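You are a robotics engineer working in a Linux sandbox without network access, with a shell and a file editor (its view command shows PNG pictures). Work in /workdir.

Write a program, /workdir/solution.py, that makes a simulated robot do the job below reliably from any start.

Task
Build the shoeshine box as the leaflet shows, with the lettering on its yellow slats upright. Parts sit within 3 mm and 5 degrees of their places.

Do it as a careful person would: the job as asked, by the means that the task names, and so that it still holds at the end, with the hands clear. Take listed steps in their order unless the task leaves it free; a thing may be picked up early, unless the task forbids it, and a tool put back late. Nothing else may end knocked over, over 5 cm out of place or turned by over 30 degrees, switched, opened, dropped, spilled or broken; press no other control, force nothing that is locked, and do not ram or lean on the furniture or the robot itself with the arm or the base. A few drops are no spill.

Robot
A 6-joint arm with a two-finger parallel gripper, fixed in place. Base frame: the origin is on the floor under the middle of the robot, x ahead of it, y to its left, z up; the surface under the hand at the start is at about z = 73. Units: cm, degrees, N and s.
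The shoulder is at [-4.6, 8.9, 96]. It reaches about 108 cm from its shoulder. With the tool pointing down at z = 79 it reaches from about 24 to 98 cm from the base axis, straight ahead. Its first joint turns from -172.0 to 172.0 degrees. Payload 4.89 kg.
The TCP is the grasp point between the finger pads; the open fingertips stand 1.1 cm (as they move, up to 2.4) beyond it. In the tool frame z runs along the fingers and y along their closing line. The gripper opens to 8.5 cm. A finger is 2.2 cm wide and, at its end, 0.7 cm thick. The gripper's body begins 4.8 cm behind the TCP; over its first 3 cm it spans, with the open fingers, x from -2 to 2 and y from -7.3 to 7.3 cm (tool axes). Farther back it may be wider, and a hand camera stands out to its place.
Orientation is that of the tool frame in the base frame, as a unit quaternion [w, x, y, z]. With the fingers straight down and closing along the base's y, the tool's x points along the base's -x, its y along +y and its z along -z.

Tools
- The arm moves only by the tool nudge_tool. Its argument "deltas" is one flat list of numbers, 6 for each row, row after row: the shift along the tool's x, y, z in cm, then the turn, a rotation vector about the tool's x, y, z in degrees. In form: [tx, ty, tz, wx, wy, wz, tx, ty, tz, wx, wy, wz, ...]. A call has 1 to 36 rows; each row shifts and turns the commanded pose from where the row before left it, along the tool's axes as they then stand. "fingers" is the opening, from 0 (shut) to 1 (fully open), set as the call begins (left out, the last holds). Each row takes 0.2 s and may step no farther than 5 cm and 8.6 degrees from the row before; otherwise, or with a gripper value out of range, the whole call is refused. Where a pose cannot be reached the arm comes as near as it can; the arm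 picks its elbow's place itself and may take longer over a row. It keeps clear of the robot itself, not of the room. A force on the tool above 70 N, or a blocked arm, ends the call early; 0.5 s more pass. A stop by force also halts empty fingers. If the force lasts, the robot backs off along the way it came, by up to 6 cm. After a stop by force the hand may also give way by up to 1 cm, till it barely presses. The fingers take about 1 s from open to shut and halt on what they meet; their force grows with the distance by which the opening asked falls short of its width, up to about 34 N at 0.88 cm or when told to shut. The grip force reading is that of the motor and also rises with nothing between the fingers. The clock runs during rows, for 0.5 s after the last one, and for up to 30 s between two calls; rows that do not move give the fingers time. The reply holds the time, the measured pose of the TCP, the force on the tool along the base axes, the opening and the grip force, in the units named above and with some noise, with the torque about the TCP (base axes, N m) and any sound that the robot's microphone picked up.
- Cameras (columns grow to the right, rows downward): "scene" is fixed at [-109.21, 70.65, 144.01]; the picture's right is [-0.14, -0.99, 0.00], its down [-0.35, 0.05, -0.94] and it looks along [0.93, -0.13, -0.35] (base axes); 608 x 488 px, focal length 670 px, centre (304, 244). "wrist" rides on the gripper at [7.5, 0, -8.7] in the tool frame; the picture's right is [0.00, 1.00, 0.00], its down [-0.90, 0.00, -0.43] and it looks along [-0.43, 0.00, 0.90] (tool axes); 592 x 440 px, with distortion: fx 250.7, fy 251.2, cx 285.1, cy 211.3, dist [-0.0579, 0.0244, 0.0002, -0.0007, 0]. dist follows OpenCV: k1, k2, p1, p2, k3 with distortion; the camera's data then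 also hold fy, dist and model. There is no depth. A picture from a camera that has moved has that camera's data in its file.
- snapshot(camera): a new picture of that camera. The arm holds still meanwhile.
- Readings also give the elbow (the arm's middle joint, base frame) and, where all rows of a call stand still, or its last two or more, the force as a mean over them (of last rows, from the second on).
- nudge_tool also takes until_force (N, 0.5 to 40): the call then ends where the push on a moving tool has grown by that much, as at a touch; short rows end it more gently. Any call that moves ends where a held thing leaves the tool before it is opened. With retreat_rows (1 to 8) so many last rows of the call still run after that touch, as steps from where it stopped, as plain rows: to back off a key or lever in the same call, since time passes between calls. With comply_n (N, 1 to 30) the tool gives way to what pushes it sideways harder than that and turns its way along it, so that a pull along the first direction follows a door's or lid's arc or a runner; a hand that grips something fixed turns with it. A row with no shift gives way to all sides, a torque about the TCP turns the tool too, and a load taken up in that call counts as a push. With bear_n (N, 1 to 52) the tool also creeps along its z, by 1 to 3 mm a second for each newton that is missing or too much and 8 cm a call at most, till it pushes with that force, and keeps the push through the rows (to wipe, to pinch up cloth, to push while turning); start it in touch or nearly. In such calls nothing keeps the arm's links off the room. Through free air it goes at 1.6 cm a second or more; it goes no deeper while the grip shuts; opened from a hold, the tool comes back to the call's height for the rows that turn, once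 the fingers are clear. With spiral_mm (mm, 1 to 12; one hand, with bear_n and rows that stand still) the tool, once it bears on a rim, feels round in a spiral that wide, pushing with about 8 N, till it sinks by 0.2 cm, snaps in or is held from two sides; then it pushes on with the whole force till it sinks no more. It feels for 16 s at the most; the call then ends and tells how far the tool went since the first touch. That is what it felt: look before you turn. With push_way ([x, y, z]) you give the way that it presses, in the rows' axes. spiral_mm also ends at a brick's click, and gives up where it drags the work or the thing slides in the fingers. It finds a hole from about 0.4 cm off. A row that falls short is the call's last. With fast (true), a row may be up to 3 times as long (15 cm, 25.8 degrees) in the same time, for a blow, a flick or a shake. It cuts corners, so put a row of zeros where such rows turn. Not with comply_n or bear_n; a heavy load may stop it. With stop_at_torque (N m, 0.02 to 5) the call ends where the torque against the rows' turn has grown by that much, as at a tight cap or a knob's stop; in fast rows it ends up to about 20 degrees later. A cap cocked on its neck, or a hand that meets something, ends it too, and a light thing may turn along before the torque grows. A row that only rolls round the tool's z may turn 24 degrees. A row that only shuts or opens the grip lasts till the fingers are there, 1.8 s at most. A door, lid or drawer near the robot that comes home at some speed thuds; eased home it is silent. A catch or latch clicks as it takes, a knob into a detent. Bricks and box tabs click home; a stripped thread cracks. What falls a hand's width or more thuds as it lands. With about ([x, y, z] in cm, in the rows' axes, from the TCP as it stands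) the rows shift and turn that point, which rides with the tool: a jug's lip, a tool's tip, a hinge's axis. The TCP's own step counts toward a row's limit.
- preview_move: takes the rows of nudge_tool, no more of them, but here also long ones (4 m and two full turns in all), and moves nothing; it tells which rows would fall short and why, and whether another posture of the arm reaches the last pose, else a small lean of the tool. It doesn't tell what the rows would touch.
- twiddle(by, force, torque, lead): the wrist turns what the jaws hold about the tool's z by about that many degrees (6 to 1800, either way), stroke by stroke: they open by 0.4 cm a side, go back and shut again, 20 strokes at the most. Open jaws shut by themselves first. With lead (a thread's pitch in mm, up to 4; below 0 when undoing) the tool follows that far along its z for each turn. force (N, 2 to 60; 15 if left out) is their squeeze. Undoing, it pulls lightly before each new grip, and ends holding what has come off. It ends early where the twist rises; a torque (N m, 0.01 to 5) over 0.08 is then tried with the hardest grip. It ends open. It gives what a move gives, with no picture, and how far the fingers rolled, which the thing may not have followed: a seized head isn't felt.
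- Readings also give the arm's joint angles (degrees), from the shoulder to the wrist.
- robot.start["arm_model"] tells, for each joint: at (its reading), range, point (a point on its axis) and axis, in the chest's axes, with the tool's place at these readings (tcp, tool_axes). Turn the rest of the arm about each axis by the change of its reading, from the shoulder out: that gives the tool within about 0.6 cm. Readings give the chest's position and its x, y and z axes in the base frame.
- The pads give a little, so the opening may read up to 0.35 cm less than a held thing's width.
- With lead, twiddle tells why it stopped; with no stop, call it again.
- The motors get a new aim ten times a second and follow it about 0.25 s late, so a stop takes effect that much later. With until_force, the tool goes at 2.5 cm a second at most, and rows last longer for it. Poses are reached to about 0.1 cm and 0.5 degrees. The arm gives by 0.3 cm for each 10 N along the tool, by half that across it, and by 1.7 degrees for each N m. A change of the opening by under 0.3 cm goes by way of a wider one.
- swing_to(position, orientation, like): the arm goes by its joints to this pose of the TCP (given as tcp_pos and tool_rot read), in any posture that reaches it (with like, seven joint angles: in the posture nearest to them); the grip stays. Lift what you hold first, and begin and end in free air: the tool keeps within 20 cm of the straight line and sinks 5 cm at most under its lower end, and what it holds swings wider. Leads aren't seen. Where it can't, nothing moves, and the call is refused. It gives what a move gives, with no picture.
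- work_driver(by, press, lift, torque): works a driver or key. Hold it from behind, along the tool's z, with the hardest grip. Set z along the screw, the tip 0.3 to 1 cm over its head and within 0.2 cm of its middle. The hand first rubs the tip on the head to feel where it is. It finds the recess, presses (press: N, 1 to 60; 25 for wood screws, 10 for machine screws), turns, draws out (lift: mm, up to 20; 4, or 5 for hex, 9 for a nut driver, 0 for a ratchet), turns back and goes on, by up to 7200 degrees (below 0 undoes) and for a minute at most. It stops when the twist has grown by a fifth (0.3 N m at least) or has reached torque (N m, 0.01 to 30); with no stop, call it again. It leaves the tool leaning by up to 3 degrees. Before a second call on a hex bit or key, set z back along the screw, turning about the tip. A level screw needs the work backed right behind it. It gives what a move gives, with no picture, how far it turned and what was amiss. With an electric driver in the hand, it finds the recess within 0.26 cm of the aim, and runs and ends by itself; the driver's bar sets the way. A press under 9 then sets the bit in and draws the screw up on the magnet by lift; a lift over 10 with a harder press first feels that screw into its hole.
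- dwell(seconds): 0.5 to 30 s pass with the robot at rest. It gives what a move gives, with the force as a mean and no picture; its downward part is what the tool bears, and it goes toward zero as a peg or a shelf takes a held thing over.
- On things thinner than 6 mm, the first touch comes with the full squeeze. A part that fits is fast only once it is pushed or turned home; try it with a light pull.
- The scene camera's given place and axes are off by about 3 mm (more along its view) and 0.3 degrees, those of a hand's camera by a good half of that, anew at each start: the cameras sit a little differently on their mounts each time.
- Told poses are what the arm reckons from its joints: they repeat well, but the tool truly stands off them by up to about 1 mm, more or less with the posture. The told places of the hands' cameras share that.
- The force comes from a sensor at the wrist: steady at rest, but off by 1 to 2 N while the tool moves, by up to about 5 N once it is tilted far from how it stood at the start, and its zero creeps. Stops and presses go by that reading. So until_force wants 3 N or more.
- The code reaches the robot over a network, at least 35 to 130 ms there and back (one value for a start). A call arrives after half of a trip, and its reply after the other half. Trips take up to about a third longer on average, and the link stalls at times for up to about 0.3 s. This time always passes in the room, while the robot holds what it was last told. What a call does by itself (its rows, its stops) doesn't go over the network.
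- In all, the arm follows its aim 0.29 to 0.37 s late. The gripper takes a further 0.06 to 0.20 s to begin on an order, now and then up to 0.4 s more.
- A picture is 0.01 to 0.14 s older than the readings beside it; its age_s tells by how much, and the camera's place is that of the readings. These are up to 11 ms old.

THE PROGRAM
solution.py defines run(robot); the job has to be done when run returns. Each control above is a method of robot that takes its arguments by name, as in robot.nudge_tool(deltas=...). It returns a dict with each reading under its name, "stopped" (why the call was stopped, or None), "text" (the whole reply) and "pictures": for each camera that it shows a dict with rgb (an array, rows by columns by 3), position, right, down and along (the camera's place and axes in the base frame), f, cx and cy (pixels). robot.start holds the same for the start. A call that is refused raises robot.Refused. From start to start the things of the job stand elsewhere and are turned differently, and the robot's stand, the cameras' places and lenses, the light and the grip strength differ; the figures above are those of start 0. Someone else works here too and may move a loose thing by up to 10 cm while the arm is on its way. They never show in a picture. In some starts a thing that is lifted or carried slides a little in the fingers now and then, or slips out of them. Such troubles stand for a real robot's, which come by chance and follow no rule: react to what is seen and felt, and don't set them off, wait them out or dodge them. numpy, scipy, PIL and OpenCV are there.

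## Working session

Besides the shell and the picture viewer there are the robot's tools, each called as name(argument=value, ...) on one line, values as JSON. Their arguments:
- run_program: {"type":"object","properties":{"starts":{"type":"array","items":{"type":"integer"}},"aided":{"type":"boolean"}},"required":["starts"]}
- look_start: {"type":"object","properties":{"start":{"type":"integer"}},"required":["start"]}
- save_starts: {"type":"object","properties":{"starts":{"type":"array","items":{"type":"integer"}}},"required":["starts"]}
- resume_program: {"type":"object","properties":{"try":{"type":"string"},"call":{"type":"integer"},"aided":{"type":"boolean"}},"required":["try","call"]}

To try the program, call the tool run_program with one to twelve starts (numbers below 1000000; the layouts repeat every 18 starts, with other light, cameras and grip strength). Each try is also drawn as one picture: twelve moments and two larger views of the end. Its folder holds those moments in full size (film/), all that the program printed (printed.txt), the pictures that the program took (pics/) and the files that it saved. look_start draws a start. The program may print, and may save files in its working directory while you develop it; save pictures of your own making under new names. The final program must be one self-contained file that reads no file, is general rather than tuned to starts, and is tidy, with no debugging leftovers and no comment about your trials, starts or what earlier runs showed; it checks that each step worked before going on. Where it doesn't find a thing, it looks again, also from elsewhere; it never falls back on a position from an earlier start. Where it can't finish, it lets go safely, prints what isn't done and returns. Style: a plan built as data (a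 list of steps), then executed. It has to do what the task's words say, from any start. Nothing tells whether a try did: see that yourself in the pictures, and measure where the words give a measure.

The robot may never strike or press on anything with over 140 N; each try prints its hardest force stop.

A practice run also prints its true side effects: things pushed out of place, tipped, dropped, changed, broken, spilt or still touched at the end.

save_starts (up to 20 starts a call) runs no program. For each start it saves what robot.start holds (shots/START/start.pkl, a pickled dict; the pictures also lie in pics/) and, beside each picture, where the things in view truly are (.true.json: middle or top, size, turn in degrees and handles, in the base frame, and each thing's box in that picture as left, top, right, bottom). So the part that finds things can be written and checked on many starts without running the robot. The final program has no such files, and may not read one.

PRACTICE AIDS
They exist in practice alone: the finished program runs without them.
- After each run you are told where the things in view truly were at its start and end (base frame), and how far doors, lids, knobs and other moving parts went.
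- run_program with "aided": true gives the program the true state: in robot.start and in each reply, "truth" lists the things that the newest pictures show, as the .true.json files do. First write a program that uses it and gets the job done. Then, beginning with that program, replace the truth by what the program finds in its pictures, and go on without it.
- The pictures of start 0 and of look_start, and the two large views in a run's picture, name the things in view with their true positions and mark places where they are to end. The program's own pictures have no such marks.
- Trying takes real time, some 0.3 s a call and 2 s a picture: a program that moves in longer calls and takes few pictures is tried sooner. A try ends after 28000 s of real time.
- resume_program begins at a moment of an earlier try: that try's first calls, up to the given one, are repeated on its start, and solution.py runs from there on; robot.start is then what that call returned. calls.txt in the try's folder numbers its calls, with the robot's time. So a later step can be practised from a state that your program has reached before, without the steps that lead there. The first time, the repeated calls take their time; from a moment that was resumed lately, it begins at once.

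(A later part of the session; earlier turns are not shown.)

run_program(starts=[82,83,84,85,86,87,88,89,90,91,92,93])

```text
start 82: the program ran to its end; ended at 638 s after 320 calls; force stops 0; side effects: none; picture: runs/021_start82/film.png
truly, at the start (base frame, cm): floor board middle [45.0, 37.6, 73.8], turned -140.0 degrees; end panel middle [53.5, 16.8, 81.4], turned -45.0 degrees; end panel middle [58.8, 11.5, 81.4], turned -45.0 degrees; yellow slat middle [33.2, 46.6, 74.7], turned 38.0 degrees; notched slat middle [19.8, 55.5, 75.2], turned 45.0 degrees; yellow slat middle [22.9, 52.3, 75.2], turned 45.0 degrees; notched slat middle [16.6, 58.7, 75.2], turned 45.0 degrees; divider middle [65.3, 30.4, 77.6], turned -45.0 degrees; divider middle [68.7, 27.0, 77.6], turned -45.0 degrees; divider middle [72.1, 23.6, 77.6], turned -45.0 degrees; top board middle [13.2, 66.3, 75.1], turned 45.0 degrees; sole tread middle [38.6, 63.5, 74.5], turned -45.0 degrees; heel tread middle [37.6, 84.6, 74.5], turned -148.0 degrees; leaflet middle [71.0, 56.4, 86.3], turned -42.0 degrees
truly, at the end (base frame, cm): floor board middle [45.0, 37.6, 73.8], turned -140.0 degrees; end panel middle [36.8, 30.8, 81.4], turned 40.0 degrees; end panel middle [53.1, 44.4, 81.4], turned -140.0 degrees; yellow slat middle [48.8, 33.0, 76.3], turned 40.0 degrees; notched slat middle [39.4, 44.2, 74.8], turned -140.0 degrees; yellow slat middle [41.1, 42.3, 76.3], turned -140.0 degrees; notched slat middle [48.9, 33.0, 79.8], turned -140.0 degrees; divider middle [65.3, 30.4, 77.6], turned -45.0 degrees; divider middle [68.7, 27.0, 77.6], turned -45.0 degrees; divider middle [72.1, 23.6, 77.6], turned -45.0 degrees; top board middle [13.2, 66.3, 75.1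], turned 45.0 degrees; sole tread middle [38.6, 63.5, 74.5], turned -45.0 degrees; heel tread middle [37.6, 84.6, 74.5], turned -148.0 degrees
first notched slat: the notched slat slipped out of the fingers
first notched slat: the notched slat slipped out of the fingers
second notched slat: no part can be taken to its seat
second notched slat: no part can be taken to its seat
second notched slat: no part can be taken to its seat
second notched slat: no part can be taken to its seat
Not done: second notched slat, first divider, second divider, third divider, top board, heel tread, sole tread

start 83: the program ran to its end; ended at 807 s after 454 calls; force stops 0; side effects: none; picture: runs/021_start83/film.png
truly, at the start (base frame, cm): floor board middle [45.7, 32.4, 73.8], turned -147.0 degrees; end panel middle [57.0, 13.3, 81.4], turned -45.0 degrees; end panel middle [62.3, 8.0, 81.4], turned -45.0 degrees; yellow slat middle [32.4, 42.1, 74.7], turned 41.0 degrees; notched slat middle [23.3, 51.9, 75.2], turned 45.0 degrees; yellow slat middle [29.0, 48.8, 75.2], turned 45.0 degrees; notched slat middle [20.1, 55.1, 75.2], turned 45.0 degrees; divider middle [68.9, 26.9, 77.6], turned -45.0 degrees; divider middle [72.3, 23.5, 77.6], turned -45.0 degrees; divider middle [75.7, 20.1, 77.6], turned -45.0 degrees; top board middle [16.8, 62.7, 75.1], turned 45.0 degrees; sole tread middle [42.1, 60.0, 74.5], turned -45.0 degrees; heel tread middle [15.6, 77.8, 74.5], turned 77.0 degrees; leaflet middle [76.0, 54.2, 86.3], turned -47.0 degrees
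truly, at the end (base frame, cm): floor board middle [45.7, 32.4, 73.8], turned -147.0 degrees; end panel middle [36.8, 26.6, 81.3], turned 33.0 degrees; end panel middle [54.6, 38.2, 81.4], turned -147.0 degrees; yellow slat middle [49.0, 27.4, 76.3], turned -147.0 degrees; notched slat middle [48.9, 27.4, 79.8], turned 33.0 degrees; yellow slat middle [42.4, 37.5, 76.3], turned 33.0 degrees; notched slat middle [42.3, 37.4, 79.8], turned -147.0 degrees; divider middle [41.4, 29.8, 78.7], turned -147.0 degrees; divider middle [49.9, 35.1, 78.7], turned -147.0 degrees; divider middle [45.8, 32.2, 78.7], turned -147.0 degrees; top board middle [45.7, 32.4, 88.8], turned 33.0 degrees; sole tread middle [51.2, 36.0, 89.6], turned 33.0 degrees; heel tread middle [40.0, 28.8, 89.9], turned 33.0 degrees; leaflet middle [76.0, 54.2, 86.3], turned -47.0 degrees
The shoeshine box is built.

start 84: the program ran to its end; ended at 1123 s after 581 calls; force stops 0; side effects: none; picture: runs/021_start84/film.png
truly, at the start (base frame, cm): floor board middle [43.7, 40.2, 73.8], turned 55.0 degrees; end panel middle [46.4, 23.9, 81.4], turned -45.0 degrees; end panel middle [51.7, 18.6, 81.4], turned -45.0 degrees; yellow slat middle [32.6, 55.8, 74.7], turned 70.0 degrees; notched slat middle [14.5, 61.5, 75.2], turned 45.0 degrees; yellow slat middle [18.3, 58.8, 75.2], turned 49.0 degrees; notched slat middle [5.4, 66.5, 73.4], turned 45.0 degrees; divider middle [58.3, 37.5, 77.6], turned -45.0 degrees; divider middle [61.7, 34.1, 77.6], turned -45.0 degrees; divider middle [65.1, 30.7, 77.6], turned -45.0 degrees; top board middle [-2.7, 77.9, 73.7], turned -91.0 degrees; sole tread middle [28.4, 80.1, 74.2], turned -48.0 degrees; heel tread middle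 [35.1, 90.1, 74.5], turned 73.0 degrees
truly, at the end (base frame, cm): floor board middle [43.7, 40.3, 73.8], turned 55.0 degrees; end panel middle [37.7, 31.5, 81.4], turned 55.0 degrees; end panel middle [49.8, 49.0, 81.3], turned -125.0 degrees; yellow slat middle [48.7, 36.9, 76.3], turned 55.0 degrees; notched slat middle [38.9, 43.7, 79.8], turned 55.0 degrees; yellow slat middle [38.8, 43.8, 76.3], turned -125.0 degrees; notched slat middle [48.7, 36.8, 79.8], turned -125.0 degrees; divider middle [40.9, 36.2, 78.7], turned -125.0 degrees; divider middle [46.5, 44.5, 78.7], turned -125.0 degrees; divider middle [43.8, 40.4, 78.7], turned -125.0 degrees; top board middle [43.7, 40.3, 88.8], turned -125.0 degrees; sole tread middle [47.4, 45.7, 89.6], turned 55.0 degrees; heel tread middle [39.8, 34.8, 89.9], turned 55.0 degrees
first end panel: things have shifted about the notched slat
second yellow slat: the yellow slat slipped out of the fingers
heel tread: the heel tread slipped out of the fingers
The shoeshine box is built.

start 85: the program ran to its end; ended at 912 s after 508 calls; force stops 0; side effects: none; picture: runs/021_start85/film.png
truly, at the start (base frame, cm): floor board middle [43.4, 48.3, 73.8], turned -28.0 degrees; end panel middle [46.4, 23.9, 81.4], turned -45.0 degrees; end panel middle [51.7, 18.6, 81.4], turned -45.0 degrees; yellow slat middle [21.6, 53.3, 74.7], turned 54.0 degrees; notched slat middle [12.4, 59.9, 75.2], turned 45.0 degrees; yellow slat middle [17.9, 58.9, 75.3], turned 46.0 degrees; notched slat middle [9.5, 65.7, 75.2], turned 45.0 degrees; divider middle [58.3, 37.5, 77.6], turned -45.0 degrees; divider middle [61.7, 34.1, 77.6], turned -45.0 degrees; divider middle [65.1, 30.7, 77.6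], turned -45.0 degrees; top board middle [5.5, 78.8, 74.9], turned -172.0 degrees; sole tread middle [31.5, 70.6, 74.5], turned -45.0 degrees; heel tread middle [37.8, 83.8, 74.5], turned 87.0 degrees
truly, at the end (base frame, cm): floor board middle [43.4, 48.3, 73.8], turned -28.0 degrees; end panel middle [52.9, 43.3, 81.4], turned 152.0 degrees; end panel middle [34.1, 53.3, 81.4], turned -28.0 degrees; yellow slat middle [46.4, 53.6, 76.3], turned 152.0 degrees; yellow slat middle [40.7, 43.0, 76.3], turned 152.0 degrees; notched slat middle [40.7, 43.0, 79.8], turned 152.0 degrees; divider middle [48.0, 46.0, 78.7], turned -28.0 degrees; divider middle [39.2, 50.8, 78.7], turned -28.0 degrees; divider middle [43.6, 48.4, 78.7], turned -28.0 degrees; top board middle [43.5, 48.3, 88.8], turned -28.0 degrees; sole tread middle [37.7, 51.5, 89.6], turned 151.0 degrees; heel tread middle [49.5, 45.1, 89.9], turned 152.0 degrees
first notched slat: the notched slat slipped out of the fingers
The shoeshine box is built.

start 86: the program ran to its end; ended at 813 s after 461 calls; force stops 0; side effects: none; picture: runs/021_start86/film.png
truly, at the start (base frame, cm): floor board middle [43.8, 42.2, 73.8], turned -152.0 degrees; end panel middle [46.4, 23.9, 81.4], turned -45.0 degrees; end panel middle [51.7, 18.6, 81.4], turned -45.0 degrees; yellow slat middle [30.6, 54.9, 74.7], turned 61.0 degrees; notched slat middle [12.7, 62.5, 75.2], turned 45.0 degrees; yellow slat middle [15.9, 59.4, 75.2], turned 45.0 degrees; notched slat middle [9.5, 65.7, 75.2], turned 45.0 degrees; divider middle [58.3, 37.5, 77.6], turned -45.0 degrees; divider middle [61.7, 34.1, 77.6], turned -45.0 degrees; divider middle [65.1, 30.7, 77.6], turned -45.0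 degrees; top board middle [5.4, 79.9, 74.4], turned 47.0 degrees; sole tread middle [31.5, 70.6, 74.5], turned -45.0 degrees; heel tread middle [25.9, 84.2, 74.5], turned -11.0 degrees
truly, at the end (base frame, cm): floor board middle [43.8, 42.2, 73.8], turned -152.0 degrees; end panel middle [34.4, 37.2, 81.3], turned 28.0 degrees; end panel middle [53.2, 47.2, 81.3], turned -152.0 degrees; notched slat middle [46.7, 36.9, 79.8], turned -152.0 degrees; yellow slat middle [41.1, 47.6, 76.3], turned 28.0 degrees; notched slat middle [41.1, 47.6, 79.8], turned 28.0 degrees; divider middle [39.5, 39.8, 78.7], turned -152.0 degrees; divider middle [48.3, 44.4, 78.7], turned -152.0 degrees; divider middle [43.9, 42.2, 78.7], turned -152.0 degrees; top board middle [43.8, 42.2, 88.8], turned -152.0 degrees; sole tread middle [49.7, 45.3, 89.6], turned 28.0 degrees; heel tread middle [38.0, 39.0, 89.9], turned 27.0 degrees
The shoeshine box is built.

start 87: the program ran to its end; ended at 954 s after 539 calls; force stops 0; side effects: none; picture: runs/021_start87/film.png
truly, at the start (base frame, cm): floor board middle [40.2, 54.9, 73.8], turned -38.0 degrees; end panel middle [49.9, 34.5, 81.4], turned -45.0 degrees; end panel middle [55.2, 29.2, 81.4], turned -45.0 degrees; yellow slat middle [22.6, 66.8, 75.2], turned 45.0 degrees; notched slat middle [16.2, 73.2, 75.2], turned 45.0 degrees; yellow slat middle [19.6, 70.1, 75.2], turned 45.0 degrees; notched slat middle [10.3, 78.3, 73.6], turned 45.0 degrees; divider middle [61.8, 48.1, 77.6], turned -45.0 degrees; divider middle [65.2, 44.7, 77.6], turned -45.0 degrees; divider middle [68.6, 41.3, 77.6], turned -45.0 degrees; top board middle [15.9, 93.1, 74.7], turned -147.0 degrees; sole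 tread middle [35.0, 81.2, 74.5], turned -45.0 degrees; heel tread middle [38.5, 91.0, 74.5], turned 18.0 degrees
truly, at the end (base frame, cm): floor board middle [40.2, 54.9, 73.8], turned -37.0 degrees; end panel middle [48.7, 48.5, 81.4], turned 143.0 degrees; end panel middle [31.9, 61.4, 81.3], turned -37.0 degrees; notched slat middle [36.7, 50.2, 79.8], turned 143.0 degrees; yellow slat middle [36.7, 50.1, 76.3], turned 142.0 degrees; divider middle [44.3, 52.0, 78.7], turned -37.0 degrees; divider middle [36.3, 58.0, 78.7], turned 142.0 degrees; divider middle [40.3, 54.9, 78.7], turned 142.0 degrees; top board middle [40.3, 54.9, 88.8], turned -38.0 degrees; sole tread middle [35.1, 59.0, 89.6], turned 142.0 degrees; heel tread middle [45.7, 50.8, 89.9], turned 142.0 degrees
The shoeshine box is built.

start 88: the program ran to its end; ended at 853 s after 459 calls; force stops 0; side effects: none; picture: runs/021_start88/film.png
truly, at the start (base frame, cm): floor board middle [44.5, 42.1, 73.8], turned 149.0 degrees; end panel middle [53.5, 23.9, 81.4], turned -45.0 degrees; end panel middle [58.8, 18.6, 81.4], turned -45.0 degrees; yellow slat middle [28.4, 52.9, 74.7], turned 45.0 degrees; notched slat middle [21.4, 61.5, 75.2], turned 46.0 degrees; yellow slat middle [22.9, 59.4, 75.2], turned 45.0 degrees; notched slat middle [16.6, 65.7, 75.2], turned 45.0 degrees; divider middle [65.3, 37.5, 77.6], turned -45.0 degrees; divider middle [68.7, 34.1, 77.6], turned -45.0 degrees; divider middle [72.1, 30.7, 77.6], turned -45.0 degrees; top board middle [7.7, 79.3, 74.6], turned -76.0 degrees; sole tread middle [38.6, 70.6, 74.5], turned -45.0 degrees; heel tread middle [28.5, 80.7, 74.8], turned -45.0 degrees
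truly, at the end (base frame, cm): floor board middle [44.5, 42.1, 73.8], turned 149.0 degrees; end panel middle [53.6, 36.7, 81.4], turned 149.0 degrees; end panel middle [35.4, 47.5, 81.4], turned -31.0 degrees; yellow slat middle [41.5, 36.9, 76.3], turned 149.0 degrees; notched slat middle [41.5, 37.0, 79.8], turned 149.0 degrees; divider middle [48.8, 39.5, 78.7], turned -31.0 degrees; divider middle [40.2, 44.7, 78.7], turned -31.0 degrees; divider middle [44.5, 42.2, 78.7], turned -31.0 degrees; top board middle [44.5, 42.2, 88.8], turned -31.0 degrees; sole tread middle [38.9, 45.6, 89.6], turned 149.0 degrees; heel tread middle [50.3, 38.8, 89.9], turned 149.0 degrees
The shoeshine box is built.

start 89: the program ran to its end; ended at 1083 s after 541 calls; force stops 0; side effects: none; picture: runs/021_start89/film.png
truly, at the start (base frame, cm): floor board middle [38.8, 41.1, 73.8], turned 31.0 degrees; end panel middle [42.9, 20.4, 81.4], turned -45.0 degrees; end panel middle [48.2, 15.1, 81.4], turned -45.0 degrees; yellow slat middle [19.4, 48.3, 74.7], turned 23.0 degrees; notched slat middle [9.2, 59.0, 75.2], turned 45.0 degrees; yellow slat middle [12.7, 53.1, 75.2], turned 42.0 degrees; notched slat middle [6.0, 62.2, 75.2], turned 45.0 degrees; divider middle [54.7, 33.9, 77.6], turned -45.0 degrees; divider middle [58.1, 30.5, 77.6], turned -45.0 degrees; divider middle [61.5, 27.2, 77.6], turned -45.0 degrees; top board middle [-2.3, 67.2, 75.1], turned -153.0 degrees; sole tread middle [21.7, 69.7, 74.3], turned -66.0 degrees; heel tread middle [16.9, 83.6, 74.5], turned 176.0 degrees
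truly, at the end (base frame, cm): floor board middle [38.8, 41.1, 73.8], turned 31.0 degrees; end panel middle [29.8, 35.6, 81.4], turned 31.0 degrees; end panel middle [47.9, 46.7, 81.3], turned -149.0 degrees; notched slat middle [42.0, 36.1, 79.8], turned -149.0 degrees; yellow slat middle [35.7, 46.4, 76.3], turned 31.0 degrees; notched slat middle [35.7, 46.4, 79.8], turned 31.0 degrees; divider middle [34.6, 38.7, 78.7], turned -149.0 degrees; divider middle [43.1, 43.9, 78.7], turned -149.0 degrees; divider middle [38.9, 41.3, 78.7], turned -149.0 degrees; top board middle [38.8, 41.2, 88.8], turned -149.0 degrees; sole tread middle [44.5, 44.6, 89.6], turned 31.0 degrees; heel tread middle [33.2, 37.7, 89.9], turned 32.0 degrees
second notched slat: things have shifted about the notched slat
second notched slat: things have shifted about the notched slat
second divider: the divider slipped out of the fingers
first yellow slat: it is not in its place
first yellow slat: no part can be taken to its seat
first yellow slat: no part can be taken to its seat
first yellow slat: no part can be taken to its seat
first yellow slat: no part can be taken to its seat
Not done: first yellow slat

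start 90: the program ran to its end; ended at 1765 s after 726 calls; force stops 0; side effects: none; picture: runs/021_start90/film.png
truly, at the start (base frame, cm): floor board middle [48.4, 39.8, 73.8], turned 125.0 degrees; end panel middle [60.5, 23.9, 81.4], turned -45.0 degrees; end panel middle [65.8, 18.6, 81.4], turned -45.0 degrees; yellow slat middle [35.7, 51.2, 73.4], turned 34.0 degrees; notched slat middle [30.1, 62.9, 75.2], turned 46.0 degrees; yellow slat middle [30.3, 57.0, 75.2], turned 45.0 degrees; notched slat middle [23.7, 65.7, 75.2], turned 45.0 degrees; divider middle [72.4, 37.5, 77.6], turned -45.0 degrees; divider middle [75.8, 34.1, 77.6], turned -45.0 degrees; divider middle [79.2, 30.7, 77.6], turned -45.0 degrees; top board middle [20.3, 73.3, 75.1], turned 45.0 degrees; sole tread middle [49.0, 64.7, 74.3], turned -74.0 degrees; heel tread middle [59.9, 55.9, 74.5], turned -124.0 degrees
truly, at the end (base frame, cm): floor board middle [48.4, 39.8, 73.8], turned 125.0 degrees; end panel middle [54.5, 31.1, 81.3], turned 125.0 degrees; end panel middle [42.4, 48.6, 81.3], turned -55.0 degrees; yellow slat middle [43.5, 36.4, 76.3], turned 125.0 degrees; notched slat middle [53.4, 43.3, 79.8], turned 125.0 degrees; notched slat middle [43.5, 36.5, 79.8], turned 125.0 degrees; divider middle [51.3, 35.8, 78.7], turned -55.0 degrees; divider middle [45.6, 44.1, 78.7], turned 125.0 degrees; divider middle [48.5, 39.9, 78.7], turned 125.0 degrees; top board middle [48.5, 39.8, 88.8], turned 125.0 degrees; sole tread middle [44.8, 45.3, 89.6], turned 124.0 degrees; heel tread middle [52.3, 34.4, 89.9], turned 125.0 degrees
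first yellow slat: it is not in its place
first yellow slat: the yellow slat is not to be found
first yellow slat: the yellow slat is not to be found
first yellow slat: the yellow slat is not to be found
first yellow slat: the yellow slat is not to be found
Not done: first yellow slat

start 91: the program ran to its end; ended at 1593 s after 707 calls; force stops 0; side effects: none; picture: runs/021_start91/film.png
truly, at the start (base frame, cm): floor board middle [35.4, 47.4, 73.8], turned 166.0 degrees; end panel middle [46.4, 23.9, 81.4], turned -45.0 degrees; end panel middle [51.7, 18.6, 81.4], turned -45.0 degrees; yellow slat middle [19.1, 56.2, 75.2], turned 45.0 degrees; notched slat middle [12.7, 62.5, 75.2], turned 45.0 degrees; yellow slat middle [15.9, 59.4, 75.2], turned 45.0 degrees; notched slat middle [9.5, 65.7, 75.2], turned 45.0 degrees; divider middle [58.3, 37.5, 77.6], turned -45.0 degrees; divider middle [61.7, 34.1, 77.6], turned -45.0 degrees; divider middle [65.1, 30.7, 77.6], turned -45.0 degrees; top board middle [0.5, 76.5, 74.6], turned 9.0 degrees; sole tread middle [31.4, 78.4, 74.3], turned 70.0 degrees; heel tread middle [21.7, 85.7, 74.5], turned 168.0 degrees
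truly, at the end (base frame, cm): floor board middle [35.4, 47.4, 73.8], turned 166.0 degrees; end panel middle [45.7, 44.9, 81.4], turned 166.0 degrees; end panel middle [25.1, 49.9, 81.4], turned -14.0 degrees; yellow slat middle [36.9, 53.2, 76.3], turned 166.0 degrees; yellow slat middle [34.0, 41.5, 76.3], turned 166.0 degrees; notched slat middle [34.0, 41.5, 79.8], turned 166.0 degrees; divider middle [40.3, 46.2, 78.7], turned -14.0 degrees; divider middle [30.6, 48.4, 78.7], turned -14.0 degrees; divider middle [35.5, 47.3, 78.7], turned -14.0 degrees; top board middle [35.4, 47.3, 88.8], turned 166.0 degrees; sole tread middle [44.3, 62.2, 74.2], turned 165.0 degrees; heel tread middle [42.0, 45.7, 89.9], turned 166.0 degrees
sole tread: the sole tread slipped out of the fingers
sole tread: no part can be taken to its seat
sole tread: no part can be taken to its seat
sole tread: no part can be taken to its seat
sole tread: no part can be taken to its seat
Not done: sole tread

start 92: the program ran to its end; ended at 873 s after 492 calls; force stops 0; side effects: none; picture: runs/021_start92/film.png
truly, at the start (base frame, cm): floor board middle [42.3, 45.9, 73.8], turned 162.0 degrees; end panel middle [57.0, 27.4, 81.4], turned -45.0 degrees; end panel middle [62.3, 22.1, 81.4], turned -45.0 degrees; yellow slat middle [29.7, 59.7, 75.2], turned 45.0 degrees; notched slat middle [23.3, 66.1, 75.2], turned 45.0 degrees; yellow slat middle [26.5, 62.9, 75.2], turned 45.0 degrees; notched slat middle [20.1, 69.3, 75.2], turned 45.0 degrees; divider middle [68.9, 41.0, 77.6], turned -45.0 degrees; divider middle [72.3, 37.6, 77.6], turned -45.0 degrees; divider middle [75.7, 34.2, 77.6], turned -45.0 degrees; top board middle [8.4, 75.9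, 74.7], turned 4.0 degrees; sole tread middle [42.1, 74.1, 74.5], turned -45.0 degrees; heel tread middle [50.0, 66.6, 74.5], turned -119.0 degrees
truly, at the end (base frame, cm): floor board middle [42.3, 45.9, 73.8], turned 162.0 degrees; end panel middle [52.5, 42.6, 81.4], turned 162.0 degrees; end panel middle [32.2, 49.1, 81.3], turned -18.0 degrees; yellow slat middle [44.2, 51.6, 76.3], turned 162.0 degrees; yellow slat middle [40.5, 40.2, 76.3], turned 162.0 degrees; notched slat middle [40.5, 40.2, 79.8], turned 162.0 degrees; divider middle [47.1, 44.4, 78.7], turned -18.0 degrees; divider middle [37.6, 47.4, 78.7], turned -18.0 degrees; divider middle [42.4, 45.9, 78.7], turned -18.0 degrees; top board middle [42.3, 45.8, 88.8], turned 162.0 degrees; sole tread middle [36.1, 47.8, 89.6], turned 162.0 degrees; heel tread middle [48.7, 43.8, 89.9], turned 163.0 degrees
The shoeshine box is built.

start 93: the program ran to its end; ended at 1207 s after 671 calls; force stops 0; side effects: none; picture: runs/021_start93/film.png
truly, at the start (base frame, cm): floor board middle [45.5, 50.9, 73.8], turned 176.0 degrees; end panel middle [60.5, 31.0, 81.4], turned -45.0 degrees; end panel middle [65.8, 25.7, 81.4], turned -45.0 degrees; yellow slat middle [33.2, 63.3, 75.2], turned 45.0 degrees; notched slat middle [26.8, 69.6, 75.2], turned 45.0 degrees; yellow slat middle [29.0, 65.5, 75.2], turned 45.0 degrees; notched slat middle [23.7, 72.8, 75.2], turned 45.0 degrees; divider middle [72.4, 44.5, 77.6], turned -45.0 degrees; divider middle [75.8, 41.2, 77.6], turned -45.0 degrees; divider middle [79.2, 37.8, 77.6], turned -45.0 degrees; top board middle [13.2, 82.5, 74.4], turned 36.0 degrees; sole tread middle [48.7, 78.4, 74.2], turned 136.0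 degrees; heel tread middle [39.1, 93.6, 74.5], turned -91.0 degrees
truly, at the end (base frame, cm): floor board middle [45.5, 50.9, 73.8], turned 176.0 degrees; end panel middle [56.1, 50.2, 81.4], turned 176.0 degrees; end panel middle [35.0, 51.6, 81.4], turned -4.0 degrees; yellow slat middle [45.9, 56.9, 76.3], turned 176.0 degrees; notched slat middle [46.0, 56.9, 79.8], turned 176.0 degrees; notched slat middle [45.1, 44.8, 79.8], turned 176.0 degrees; divider middle [50.5, 50.3, 78.7], turned -4.0 degrees; divider middle [40.5, 51.2, 78.7], turned -4.0 degrees; divider middle [45.6, 50.8, 78.7], turned -4.0 degrees; top board middle [45.6, 50.9, 88.8], turned 176.0 degrees; sole tread middle [39.0, 51.4, 89.6], turned 175.0 degrees; heel tread middle [52.3, 50.5, 89.9], turned 177.0 degrees
first end panel: the sole tread slipped out of the fingers
sole tread: the sole tread slipped out of the fingers
sole tread: the sole tread slipped out of the fingers
sole tread: the sole tread slipped out of the fingers
The shoeshine box is built.
```

```bash
cd /workdir; grep -vE "confirm|closed" runs/021_start82/log.txt | cut -c1-160 | tail -50; echo; for s in 89 90; do echo == $s; grep -E "sits first yellow|press" runs/021_start$s/log.txt | head -4| cut -c1-160; sed -n '/inspect/,$p' runs/021_start$s/log.txt | cut -c1-170 | head -40; done
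```

```text
[81]   press -0.04 [-1.88 -0.36 11.97] [-0.12, 0.03, -0.01]
[84]   load [(0.45, 107), (0.94, 134)] [ 0.02 -0.    0.04] [-0.   0.1 -0. ] bite 2.97
[88]   sits second end panel True [(0.51, 203), (0.95, 172)] [ 0.07 -0.02 -0.1 ] [0.1 0.1 0.2]
[88] first yellow slat JOB insert yellow slat [33.  46.7 74.7] tilt 1 cost 0.0 w 0.8 2.8 slant 1 1s
[102]   load [(0.87, 37), (0.94, 98)] [-0.06  0.    0.01] [ 0.  -0.4 -0. ] bite 2.23
[107]   load [(0.86, 37), (0.9, 110)] [0.01 0.   0.01] [ 0. -0.  0.] bite 2.22
[117]   press -0.02 [-1.27 -0.55 10.79] [-0.25, 0.32, 0.08]
[120]   load [(0.85, 37), (0.78, 20)] [-0.01 -0.   -0.  ] [0. 0. 0.] bite 2.23
[124]   sits first yellow slat True [(0.93, 106), (0.86, 37)] [-0.04 -0.03 -0.03] [-0.2  0.3 -0.1]
[124] second yellow slat JOB insert yellow slat [22.8 52.3 75.2] tilt 0 cost 0.0 w 0.8 2.8 slant 0 1s
[138]   load [(0.86, 41), (0.94, 111)] [-0.03 -0.01  0.02] [-0.  -0.2 -0. ] bite 2.12
[142]   load [(0.87, 38), (0.91, 111)] [-0.01  0.    0.05] [ 0.  -0.1  0. ] bite 2.07
[153]   press -0.05 [ 0.19 -1.83 12.78] [-0.08, -0.1, 0.0]
[156]   load [(0.86, 37), (0.81, 28)] [ 0.01  0.   -0.02] [ 0.  -0.3  0. ] bite 2.08
[160]   sits second yellow slat True [(0.92, 113), (0.84, 47)] [ 0.02  0.02 -0.03] [ 0.5  0.5 -0.3]
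[160] first notched slat JOB insert notched slat [19.6 55.5 75.2] tilt 0 cost 0.0 w 0.8 2.8 slant 0 1s
[175]   load [(0.86, 48), (0.89, 112)] [ 0.03 -0.01 -0.05] [-0. -0.  0.] bite 2.24
[176] STOP {'heard': 'thud'} stopped in row 9: the held thing left the tool; th [21.91, 56.65, 97.64] [0.4, 0.3, -0.5]
[177] NOTE first notched slat: the notched slat slipped out of the fingers
[177]   let_go
[188]   found notched slat [19.8 55.7 75.1] 48 up [-0.    1.   -0.01] 0.8
[188] first notched slat JOB stand_up notched slat [19.8 55.7 75.1] tilt 89 cost 0.8 w 3.5 4.7 slant 1 1s
[201]   load [(0.92, 86), (0.94, 100)] [-0.03 -0.    0.05] [ 0.5 -0.3  0.1] bite 0.36
[201]   stand_up
[202] STOP {'heard': 'thud'} stopped in row 8: the held thing left the tool; th [24.71, 52.24, 89.32] [1.0, 1.0, -0.5]
[203] NOTE first notched slat: the notched slat slipped out of the fingers
[203]   let_go
[215]   found notched slat [29.3 49.3 74.3] 25 up [-0.09 -0.99 -0.05] 0.87
[215] first notched slat JOB stand_up notched slat [29.3 49.3 74.3] tilt 87 cost 1.4 w 3.5 4.7 slant 6 0s
[228]   load [(0.9, 76), (0.9, 90)] [-0.06  0.03  0.03] [-1.9 -0.  -0.3] bite 0.4
[228]   stand_up
[233]   load [(0.83, 75), (0.82, 90)] [ 0.   -0.02 -0.06] [ 0.5 -0.1  0. ] bite 0.46
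[249] first notched slat JOB insert notched slat [16.5 58.7 75.2] tilt 0 cost 0.0 w 0.8 2.8 slant 0 2s
[264]   load [(0.85, 41), (0.93, 115)] [-0.01  0.    0.  ] [ 0.  -0.4  0. ] bite 2.26
[269]   load [(0.87, 49), (0.92, 108)] [ 0.04 -0.01  0.  ] [-0.   0.2  0. ] bite 2.26
[281]   press -0.02 [-0.9   1.39 12.09] [-0.01, -0.07, 0.0]
[284]   load [(0.86, 40), (0.85, 42)] [ 0.01 -0.01 -0.03] [-0.   0.4 -0. ] bite 2.31
[288]   sits first notched slat True [(0.86, 116), (0.87, 56)] [-0.02  0.02 -0.03] [ 0.3 -0.1 -0. ]
[288] NOTE second notched slat: no part can be taken to its seat
[288]   let_go
[299]   found notched slat [39.3 44.2 74.8] 40 up [-0.    0.2   0.98] 0.92
[299] NOTE second notched slat: no part can be taken to its seat
[299]   let_go
[308]   found notched slat [39.3 44.2 74.7] 40 up [-0.    0.2   0.98] 0.93
[308] NOTE second notched slat: no part can be taken to its seat
[308]   let_go
[317]   found notched slat [39.3 44.2 74.8] 40 up [-0.    0.2   0.98] 0.94
[317] NOTE second notched slat: no part can be taken to its seat
[320] NOTE Not done: second notched slat, first divider, second divider, third divider, top board, heel tread, sole tread
[320] cpu 73 pictures 98

== 89
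[47]   press -0.04 [-3.18 -1.76 15.18] [-0.24, 0.05, 0.0]
[81]   press -0.08 [-1.11 -0.89  8.43] [-0.03, 0.26, 0.02]
[119]   press 0.02 [-2.87 -1.35 12.16] [-0.23, 0.14, 0.02]
[126]   sits first yellow slat True [(0.92, 102), (0.84, 51)] [0.07 0.14 0.05] [ 0.1  0.2 -0.1]
[488]   inspect
[499]   sits first end panel True [(0.2, 18), (0.68, 65), (0.6, 49), (0.5, 40), (0.91, 86)] [-0.01 -0.02 -0.05] [ 0.1 -0.3  0.2]
[499]   sits second end panel True [(0.6, 71), (0.76, 38), (0.58, 28), (0.45, 86), (0.87, 93)] [-0.    0.01 -0.01] [-0.1 -0.2  0.2]
[499]   sits first yellow slat False [(0.0, 0), (0.0, 0), (0.75, 47), (0.82, 46), (0.0, 0)] [ 0.16 -0.27  1.29] [0.5 0.4 0. ]
[499] NOTE first yellow slat: it is not in its place
[499]   sits second yellow slat True [(0.86, 47), (0.85, 46), (0.24, 14), (0.0, 0), (0.48, 6)] [ 0.   -0.   -0.04] [1.6 0.5 0.2]
[499]   sits first notched slat True [(0.0, 0), (0.0, 0), (0.88, 95), (0.82, 97), (0.23, 18)] [ 0.01  0.07 -0.  ] [-0.  -0.9 -0.2]
[499]   sits second notched slat True [(0.85, 95), (0.79, 92), (0.0, 0), (0.0, 0), (0.87, 47)] [ 0.07  0.01 -0.05] [ 0.3 -0.1  0.1]
[499]   sits first divider True [(0.57, 30), (0.66, 47), (0.67, 53), (0.57, 25), (0.8, 34)] [0.07 0.13 0.02] [-0.1 -0.3  0.2]
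[499]   sits second divider True [(0.65, 52), (0.82, 25), (0.71, 52), (0.49, 46), (0.85, 48)] [0.03 0.13 0.07] [-0.  -0.1  0. ]
[499]   sits third divider True [(0.72, 51), (0.74, 46), (0.55, 54), (0.7, 46), (0.83, 48)] [0.1  0.09 0.05] [ 0.  -0.4  0. ]
[499]   sits top board True [(0.88, 84), (0.84, 89), (0.82, 83), (0.85, 93), (0.92, 114)] [-0.01  0.   -0.02] [-0.1 -0.2  0.1]
[499]   sits heel tread True [(0.63, 41), (0.75, 101), (0.59, 59), (0.44, 11), (0.85, 95)] [ 0.1   0.09 -0.01] [0.6 0.6 0.8]
[499]   sits sole tread True [(0.87, 101), (0.55, 56), (0.4, 42), (0.79, 119), (0.69, 81)] [ 0.03 -0.02 -0.01] [ 0.1  0.  -0. ]
[507]   found yellow slat [41.7 35.1 77.2] 31 up [0.01 0.24 0.97] 0.75
[507] NOTE first yellow slat: no part can be taken to its seat
[507]   let_go
[517]   found yellow slat [41.7 35.3 76.6] 29 up [0.09 0.23 0.97] 0.74
[517] NOTE first yellow slat: no part can be taken to its seat
[517]   let_go
[529]   found yellow slat [42.3 35.8 76.3] 31 up [0.03 0.23 0.97] 0.76
[529] NOTE first yellow slat: no part can be taken to its seat
[529]   let_go
[538]   found yellow slat [42.4 35.6 77.1] 31 up [0.01 0.24 0.97] 0.82
[538] NOTE first yellow slat: no part can be taken to its seat
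[541] NOTE Not done: first yellow slat
[541] cpu 158 pictures 171
== 90
[107]   press -0.15 [-2.81 -2.   13.07] [0.12, 0.05, 0.03]
[142]   press -0.05 [-1.15 -2.6  14.78] [-0.13, 0.07, 0.01]
[179]   press 0.01 [-2.19 -2.18 11.6 ] [0.07, 0.13, 0.02]
[186]   sits first yellow slat True [(0.86, 104), (0.62, 16)] [-0.05  0.11  0.03] [ 0.2  0.4 -0.3]
[501]   inspect
[512]   sits first end panel True [(0.59, 25), (0.71, 38), (0.6, 47), (0.51, 71), (0.81, 83)] [ 0.01 -0.02 -0.05] [ 0.2 -0.1 -0.1]
[512]   sits second end panel True [(0.66, 46), (0.7, 59), (0.69, 29), (0.58, 23), (0.79, 77)] [-0.05  0.   -0.05] [-0.1  0.   0.1]
[512]   sits first yellow slat False [(0.86, 47), (0.0, 0), (0.0, 0), (0.64, 47), (0.0, 0)] [0.27 0.18 1.25] [-0.1  0.2 -0.1]
[512] NOTE first yellow slat: it is not in its place
[512]   sits second yellow slat True [(0.06, 13), (0.87, 47), (0.77, 47), (0.0, 0), (0.82, 45)] [0.06 0.04 0.06] [-0.   0.5  0.2]
[512]   sits first notched slat True [(0.82, 96), (0.0, 0), (0.0, 0), (0.74, 85), (0.35, 15)] [-0.05  0.04  0.04] [ 0.2 -1.2  0.3]
[512]   sits second notched slat True [(0.0, 0), (0.76, 96), (0.88, 86), (0.0, 0), (0.84, 48)] [ 0.01  0.09 -0.03] [-0.3  0.   0.2]
[512]   sits first divider True [(0.75, 31), (0.8, 25), (0.71, 52), (0.57, 46), (0.83, 43)] [-0.08  0.1   0.02] [0.1 0.  0.1]
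[512]   sits second divider True [(0.7, 53), (0.58, 46), (0.84, 30), (0.75, 25), (0.79, 24)] [-0.01  0.11  0.02] [-0.1 -0.   0.1]
[512]   sits third divider True [(0.61, 53), (0.67, 46), (0.8, 51), (0.48, 46), (0.83, 39)] [-0.02  0.08  0.01] [-0.1 -0.1  0.3]
[512]   sits top board True [(0.85, 83), (0.91, 85), (0.9, 80), (0.77, 86), (0.9, 108)] [ 0.01 -0.02 -0.02] [-0.  -0.1 -0. ]
[512]   sits heel tread True [(0.41, 36), (0.67, 43), (0.77, 86), (0.73, 86), (0.75, 102)] [-0.03  0.04  0.01] [0.5 1.2 0.3]
[512]   sits sole tread True [(0.76, 71), (0.88, 105), (0.64, 45), (0.39, 27), (0.76, 79)] [ 0.03 -0.   -0.03] [-0.3  0.2 -0.6]
[562] NOTE first yellow slat: the yellow slat is not to be found
[562]   let_go
[615] NOTE first yellow slat: the yellow slat is not to be found
[615]   let_go
[670] NOTE first yellow slat: the yellow slat is not to be found
[670]   let_go
[724] NOTE first yellow slat: the yellow slat is not to be found
[726] NOTE Not done: first yellow slat
[726] cpu 549 pictures 244
```

```bash
cd /workdir && sed -n '/sole tread JOB/,$p' runs/021_start91/log.txt | cut -c1-170; cat dev/rp.py
```

```text
[485] sole tread JOB insert sole tread [31.4 78.4 74.2] tilt 5 cost 0.0 w 5.7 7.7 slant 5 0s
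[489]   confirm sole tread [(0.78, 215)] [-0.05 -0.05  0.06] [ 0.1 -0.1  0.1]
[492]   confirm sole tread [(0.8, 215)] [0.02 0.   0.05] [ 0.2 -0.   0.1]
[496]   closed 5.75 [ 0.46  0.21 -0.04] [-0.06  0.08 -0.03]
[499]   load [(0.61, 151), (0.86, 89)] [-0.05 -0.01  0.04] [ 1.3  0.2 -0.9] bite 0.73
[500] STOP {'heard': 'thud'} stopped in row 12: the held thing left the tool; t [31.57, 72.88, 98.41] [-0.2, 0.9, -1.9]
[501] NOTE sole tread: the sole tread slipped out of the fingers
[501]   let_go
[512]   found sole tread [26.6 79.1 75.2] 99 up [ 0.04 -0.42 -0.91] 0.74
[512] sole tread JOB park sole tread [26.6 79.1 75.2] tilt 25 cost 1.0 w 5.7 8.0 slant 17 0s
[515]   confirm sole tread [(0.76, 145)] [0.09 0.01 0.1 ] [-0.2 -0.4 -0.3]
[518]   confirm sole tread [(0.73, 145)] [ 0.   -0.01 -0.01] [-0.1 -0.1 -0. ]
[522]   closed 5.75 [1.   0.15 2.83] [ 0.03  0.05 -0.03]
[525]   load [(0.58, 118), (0.69, 99)] [-0.05 -0.03  0.21] [-3.1  0.8  0.3] bite 0.87
[525]   set_down
[529]   load [(0.64, 119), (0.63, 91)] [ 0.01 -0.02  0.03] [-3.5 -0.8  0.1] bite 0.84
[532] STOP  stopped in row 11: the force on the tool changed b [42.28, 62.69, 75.42] [0.3, 0.5, -0.3]
[536]   confirm sole tread [(0.71, 144)] [0.07 0.01 0.07] [ 0.1 -0.1  0.5]
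[536] sole tread JOB park sole tread [42.1 63.  74.3] tilt 0 cost 4.8 w 5.7 7.7 slant 48 0s
[540]   confirm sole tread [(0.76, 146)] [-0.17  0.1   0.  ] [ 0.3  0.6 -0.1]
[543]   confirm sole tread [(0.7, 144)] [ 0.02  0.01 -0.01] [ 0.   0.1 -0.1]
[547]   closed 5.71 [ 1.17  1.17 -1.41] [-0.    0.03  0.05]
[550]   load [(0.68, 93), (0.58, 52)] [-0.07 -0.    0.14] [-0.   0.9  1. ] bite 1.01
[550]   set_down
[554]   load [(0.6, 96), (0.82, 86)] [0.31 0.   0.24] [-2.5  1.   1.5] bite 0.77
[557] STOP  stopped in row 11: the force on the tool changed b [42.96, 62.37, 79.76] [0.6, 0.5, 1.4]
[561]   confirm sole tread [(0.07, 144)] [0.01 0.3  0.06] [-0.6  0.4 -0.1]
[571]   found sole tread [35.8 65.9 75. ] 165 up [ 0.14  0.07 -0.99] 0.74
[571] sole tread JOB drag sole tread [35.8 65.9 75. ] tilt 9 [ 3.83 -3.21  0.  ] 1s
[575]   confirm sole tread [(0.76, 110)] [-0.08  0.06  0.09] [ 0.1 -0.2 -0.1]
[576] STOP  stopped in row 9: the force on the tool changed by [35.81, 65.95, 78.67] [0.4, 0.6, 0.8]
[588]   found sole tread [36.  65.8 74.9] 165 up [ 0.14  0.06 -0.99] 0.73
[588] sole tread JOB drag sole tread [36.  65.8 74.9] tilt 9 [ 3.83 -3.21  0.  ] 1s
[592]   confirm sole tread [(0.77, 110)] [-0.08  0.05  0.12] [ 0.2 -0.3  0.1]
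[593] STOP  stopped in row 9: the force on the tool changed by [36.03, 65.83, 78.66] [0.5, 0.3, 0.8]
[605]   found sole tread [36.2 65.6 74.9] 165 up [ 0.14  0.06 -0.99] 0.73
[605] sole tread JOB drag sole tread [36.2 65.6 74.9] tilt 8 [ 3.83 -3.21  0.  ] 0s
[609]   confirm sole tread [(0.76, 110)] [-0.1   0.05  0.11] [ 0.1 -0.1 -0. ]
[610] STOP  stopped in row 9: the force on the tool changed by [36.16, 65.71, 78.64] [0.0, 0.2, 0.4]
[624]   found sole tread [36.4 65.5 74.9] 165 up [ 0.13  0.05 -0.99] 0.73
[624] sole tread JOB drag sole tread [36.4 65.5 74.9] tilt 8 [ 3.83 -3.21  0.  ] 1s
[629]   confirm sole tread [(0.75, 110)] [-0.09  0.05  0.14] [-0.  -0.1  0.1]
[630] STOP  stopped in row 9: the force on the tool changed by [36.48, 65.51, 78.61] [0.3, -0.1, 0.7]
[642]   found sole tread [36.6 65.4 74.8] 166 up [ 0.11  0.04 -0.99] 0.72
[642] sole tread JOB park sole tread [36.6 65.4 74.8] tilt 7 cost 4.5 w 5.7 7.7 slant 51 0s
[645]   confirm sole tread [(0.74, 142)] [ 0.17 -0.03  0.1 ] [0.  0.2 0.1]
[648]   confirm sole tread [(0.66, 144)] [-0.03  0.   -0.04] [ 0.  -0.2 -0.1]
[652]   closed 5.68 [1.07 0.61 1.04] [-0.   -0.    0.01]
[655]   load [(0.63, 110), (0.61, 96)] [-0.05 -0.01  0.1 ] [ 0.2 -0.7 -0.2] bite 2.92
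[655]   set_down
[659]   load [(0.66, 107), (0.84, 39)] [ 0.13 -0.    0.15] [-0.   1.3  0.1] bite 2.75
[665] STOP  stopped in row 11: the force on the tool changed b [36.52, 64.79, 80.61] [0.8, 0.7, -0.3]
[669]   confirm sole tread [(0.06, 144)] [0.1  0.02 0.08] [ 0.7 -0.3  0.2]
[678]   found sole tread [44.3 62.2 74.2] 165 up [ 0.01 -0.03 -1.  ] 0.71
[678] NOTE sole tread: no part can be taken to its seat
[678]   let_go
[687]   found sole tread [44.3 62.2 74.2] 165 up [ 0.01 -0.02 -1.  ] 0.68
[687] NOTE sole tread: no part can be taken to its seat
[687]   let_go
[696]   found sole tread [44.3 62.2 74.2] 165 up [ 0.01 -0.03 -1.  ] 0.68
[696] NOTE sole tread: no part can be taken to its seat
[696]   let_go
[705]   found sole tread [44.3 62.2 74.2] 165 up [ 0.01 -0.03 -1.  ] 0.69
[705] NOTE sole tread: no part can be taken to its seat
[707] NOTE Not done: sole tread
[707] cpu 449 pictures 207
# planner replay: rp.py RUN CALL stepidx  (also usable as lib)
import sys; _b=sys.argv[1:]; sys.argv=['x','lib']
exec(open('/workdir/dev/rl.py').read())
def plan_room(run,call):
    states,table,racks,cams=pickle.load(open(f'/workdir/runs/{run}/states.pkl','rb'))
    c=min(k for k in states if k>=call); room=room_at(states[c],table,racks)
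    r=types.SimpleNamespace(start=pickle.load(open(f'/workdir/shots/{int(run.split("start")[1])%18}/start.pkl','rb')))
    room.arm=Arm(r)
    room.map_table([]); room.table,room.racks=table,racks
    return room
def why(room,th,step,n=int(os.environ.get('N',4))):
    costs=rate_grips(room,th); G=all_grips(th.shape); print(th.shape.name,th.middle,th.T[2,:3],'lift',can_lift(room,th),'finite',np.isfinite(costs).sum())
    for i in np.argsort(costs)[:min(n,np.isfinite(costs).sum())]:
        g=G[i]; tool=th.T@g.hand
        print(f'{costs[i]:.1f} w{g.width} o{g.opening:.1f} b{g.bite:.2f} slant {slant(tool):.0f}','swing',g.swings and room.passable(swinging(th,g)[::3],g.width,0.1,without=[th]),
          'fits',[int(room.hand_fits(tool@shift(z=-b),g.opening,0.15)) for b in (0,1.5,3,5,8)],'post',[int(room.posture(T) is not None) for T in (tool,tool@shift(z=-5),raised(tool,3.5))],
          'seat',[bool(can_seat(room,step,th,g.hold@f,g.width)) for f in step.shape.flips])
if _b and _b[0]!='lib':
    room=plan_room(_b[0],int(_b[1])); step=PLAN[int(_b[2])]
    for th in room.loose:
        if th.shape is step.shape: why(room,th,step)
    t=time.time(); job=next_job(room,step); print(job.action,job.thing.shape.name,job.grip and (job.grip.cost,job.grip.width,job.grip.bite,slant(job.thing.T@job.grip.hand)),job.thing.middle,job.given[-1] if job.action=='drag' else '',round(time.time()-t))
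```

```bash
cd /workdir && grep -B9 -A3 "sole tread slipped" runs/021_start93/log.txt | grep -E "JOB|closed|load|STOP|found" | cut -c1-170; echo; grep -B9 -A3 "sole tread slipped" runs/020_start71/log.txt | grep -E "JOB|closed|load|STOP|found"| cut -c1-170; echo; grep -h "slipped out" runs/01[4-9]*/log.txt runs/02*/log.txt | sed 's/.*: the //' | sort | uniq -c; for f in runs/01[4-79]*/log.txt runs/02*/log.txt; do n=$(grep -c "slipped out" $f); [ $n -gt 0 ] && echo $(echo $f | cut -d/ -f2) $(grep "slipped out" $f | sed 's/.*: the //; s/ slipped.*//; s/ /_/'); done
```

```text
[23] first end panel JOB park sole tread [48.6 78.3 74.2] tilt 24 cost 7.0 w 5.7 8.2 slant 14 7s
[33]   closed 5.56 [-0.66 -1.26  3.02] [-0.01 -0.03 -0.14]
[36]   load [(0.57, 136), (0.49, 16)] [-0.05  0.01  0.09] [ 0.2  0.8 -0.3] bite 0.11
[37] STOP  stopped in row 4: the held thing left the tool; th [54.74, 69.85, 79.98] [0.0, 0.0, 0.2]
[48]   found sole tread [53.4 70.8 74.2] 160 up [0.   0.42 0.91] 0.65
[48] first end panel JOB insert end panel [60.6 30.9 81.3] tilt 0 cost 0.0 w 1.2 3.2 slant 0 2s
[516] STOP  stopped in row 6: the force on the tool changed by [51.17, 50.4, 93.13] [-0.3, 1.3, 0.6]
[527]   load [(0.68, 66), (0.3, 9)] [-0.   -0.   -0.05] [0.1 2.1 0.1] bite 1.38
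[531] sole tread JOB insert sole tread [53.4 70.8 74.2] tilt 25 cost 3.4 w 5.7 7.9 slant 29 0s
[543]   closed 5.4 [ 0.02 -0.71  8.  ] [-0.19  0.   -0.38]
[544] STOP  stopped in row 4: the held thing left the tool; th [53.25, 71.68, 78.31] [0.3, -0.1, 0.4]
[555]   found sole tread [53.8 71.  74.3] 166 up [0.01 0.41 0.91] 0.66
[555] sole tread JOB insert sole tread [53.8 71.  74.3] tilt 25 cost 3.4 w 5.7 7.9 slant 28 0s
[565]   closed 5.31 [-0.03  0.31  7.74] [-0.1   0.03 -0.43]
[566] STOP  stopped in row 4: the held thing left the tool; th [53.33, 71.97, 78.22] [-0.9, -3.0, 10.3]
[567] STOP  stopped in row 2: the held thing left the tool; th [53.3, 71.89, 77.56] [0.5, 0.9, 0.4]
[577]   found sole tread [55.1 72.7 74.1] 165 up [-0.   -0.39  0.92] 0.77
[577] sole tread JOB insert sole tread [55.1 72.7 74.1] tilt 23 cost 1.0 w 5.7 7.9 slant 15 0s
[585] STOP {'the forearm leant on something, up to 9 N': ''}  [55.24, 72.17, 76.46] [-0.4, 0.2, 0.2]
[586] STOP {'the forearm leant on something, up to 13 N': ''}  [55.25, 72.22, 76.55] [-0.9, 1.0, 3.1]
[587] STOP {'the forearm leant on something, up to 6 N': ''}  [55.25, 72.21, 76.55] [-1.0, 1.1, 3.3]
[587]   closed 5.56 [-0.88  1.01  3.1 ] [-0.05  0.22 -0.28]
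[588] STOP {'the forearm leant on something, up to 6 N': ''}  [55.23, 72.18, 82.22] [-0.4, 0.3, -0.5]
[590]   load [(0.51, 153), (0.74, 34)] [ 0.03 -0.01  0.16] [-0.1 -0.1 -0.6] bite 0.36
[591] STOP {'heard': 'thud'} stopped in row 8: the held thing left the tool; th [55.28, 72.15, 99.04] [-0.4, -0.1, -0.8]
[603]   found sole tread [55.3 73.4 74.1] 166 up [-0.   -0.05  1.  ] 0.69
[603] sole tread JOB insert sole tread [55.3 73.4 74.1] tilt 3 cost 0.0 w 5.7 7.7 slant 3 0s

[488]   load [(0.68, 80), (0.85, 30)] [-0.04 -0.   -0.03] [ 0.2 -0.4 -0.4] bite 1.24
[492] sole tread JOB insert sole tread [21.7 69.7 74.2] tilt 20 cost 1.0 w 5.7 7.9 slant 13 0s
[503]   closed 5.61 [-1.83 -0.43  5.03] [-0.01  0.1  -0.15]
[506]   load [(0.59, 152), (0.7, 63)] [-0.12  0.02  0.24] [-3.  -0.5 -1.3] bite 0.4
[507] STOP  stopped in row 8: the held thing left the tool; th [21.41, 69.75, 98.8] [0.6, -0.9, 0.2]
[518]   found sole tread [19.8 69.8 74.2] -59 up [0.   0.39 0.92] 0.79
[518] sole tread JOB insert sole tread [19.8 69.8 74.2] tilt 23 cost 1.0 w 5.7 7.9 slant 15 0s
[530]   closed 5.78 [-0.31 -0.33  1.23] [ 0.06 -0.03  0.02]
[533]   load [(0.72, 152), (0.75, 49)] [-0.03  0.03  0.16] [-3.5 -0.4 -0.4] bite 0.66
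[534] STOP  stopped in row 7: the held thing left the tool; th [19.1, 69.75, 96.33] [0.1, -0.4, 0.7]
[545]   found sole tread [18.9 69.5 74.2] -48 up [0.   0.38 0.92] 0.82
[545] sole tread JOB insert sole tread [18.9 69.5 74.2] tilt 22 cost 1.0 w 5.7 7.9 slant 14 0s

     16 divider slipped out of the fingers
     11 end panel slipped out of the fingers
      6 heel tread slipped out of the fingers
      8 notched slat slipped out of the fingers
     14 sole tread slipped out of the fingers
      9 top board slipped out of the fingers
      1 yellow slat slipped out of the fingers
014_start28 end_panel
015_start37 top_board
015_start42 divider sole_tread sole_tread
016_start46 sole_tread heel_tread top_board notched_slat
016_start47 sole_tread heel_tread top_board notched_slat
016_start49 sole_tread heel_tread top_board notched_slat
016_start50 sole_tread heel_tread top_board notched_slat
017_start54 top_board
017_start55 notched_slat
017_start59 top_board top_board
017_start60 sole_tread
017_start65 divider
019_start46 divider
019_start55 divider divider divider
019_start56 divider divider
019_start58 divider
019_start64 divider divider divider
019_start65 divider
020_start68 divider
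020_start70 divider top_board
020_start71 sole_tread sole_tread
020_start72 end_panel
020_start81 heel_tread
021_start82 notched_slat notched_slat
021_start84 yellow_slat heel_tread
021_start85 notched_slat
021_start89 divider
021_start91 sole_tread
021_start93 sole_tread sole_tread sole_tread sole_tread
```

```bash
cd /workdir && N=14 python dev/rp.py 021_start82 289 5 2>&1 | tail -22; sed -n '/^\[228\]/,/^\[249\]/p' runs/021_start82/log.txt; python dev/show.py 021_start82 232 242 248 293
```

```text
Traceback (most recent call last):
  File "/workdir/dev/rp.py", line 22, in <module>
    t=time.time(); job=next_job(room,step); print(job.action,job.thing.shape.name,job.grip and (job.grip.cost,job.grip.width,job.grip.bite,slant(job.thing.T@job.grip.hand)),job.thing.middle,job.given[-1] if job.action=='drag' else '',round(time.time()-t))
                       ~~~~~~~~^^^^^^^^^^^
  File "/workdir/src/g_plan.py", line 361, in next_job
    raise Trouble("no part can be taken to its seat")
x.Trouble: no part can be taken to its seat
[228]   load [(0.9, 76), (0.9, 90)] [-0.06  0.03  0.03] [-1.9 -0.  -0.3] bite 0.4
[228]   stand_up
[233]   load [(0.83, 75), (0.82, 90)] [ 0.   -0.02 -0.06] [ 0.5 -0.1  0. ] bite 0.46
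[244]   confirm notched slat [(0.92, 106)] [-0. -0.  0.] [0.2 0.1 0. ]
[249]   confirm notched slat [(0.91, 79)] [ 0. -0.  0.] [-0.  -0.1  0. ]
```

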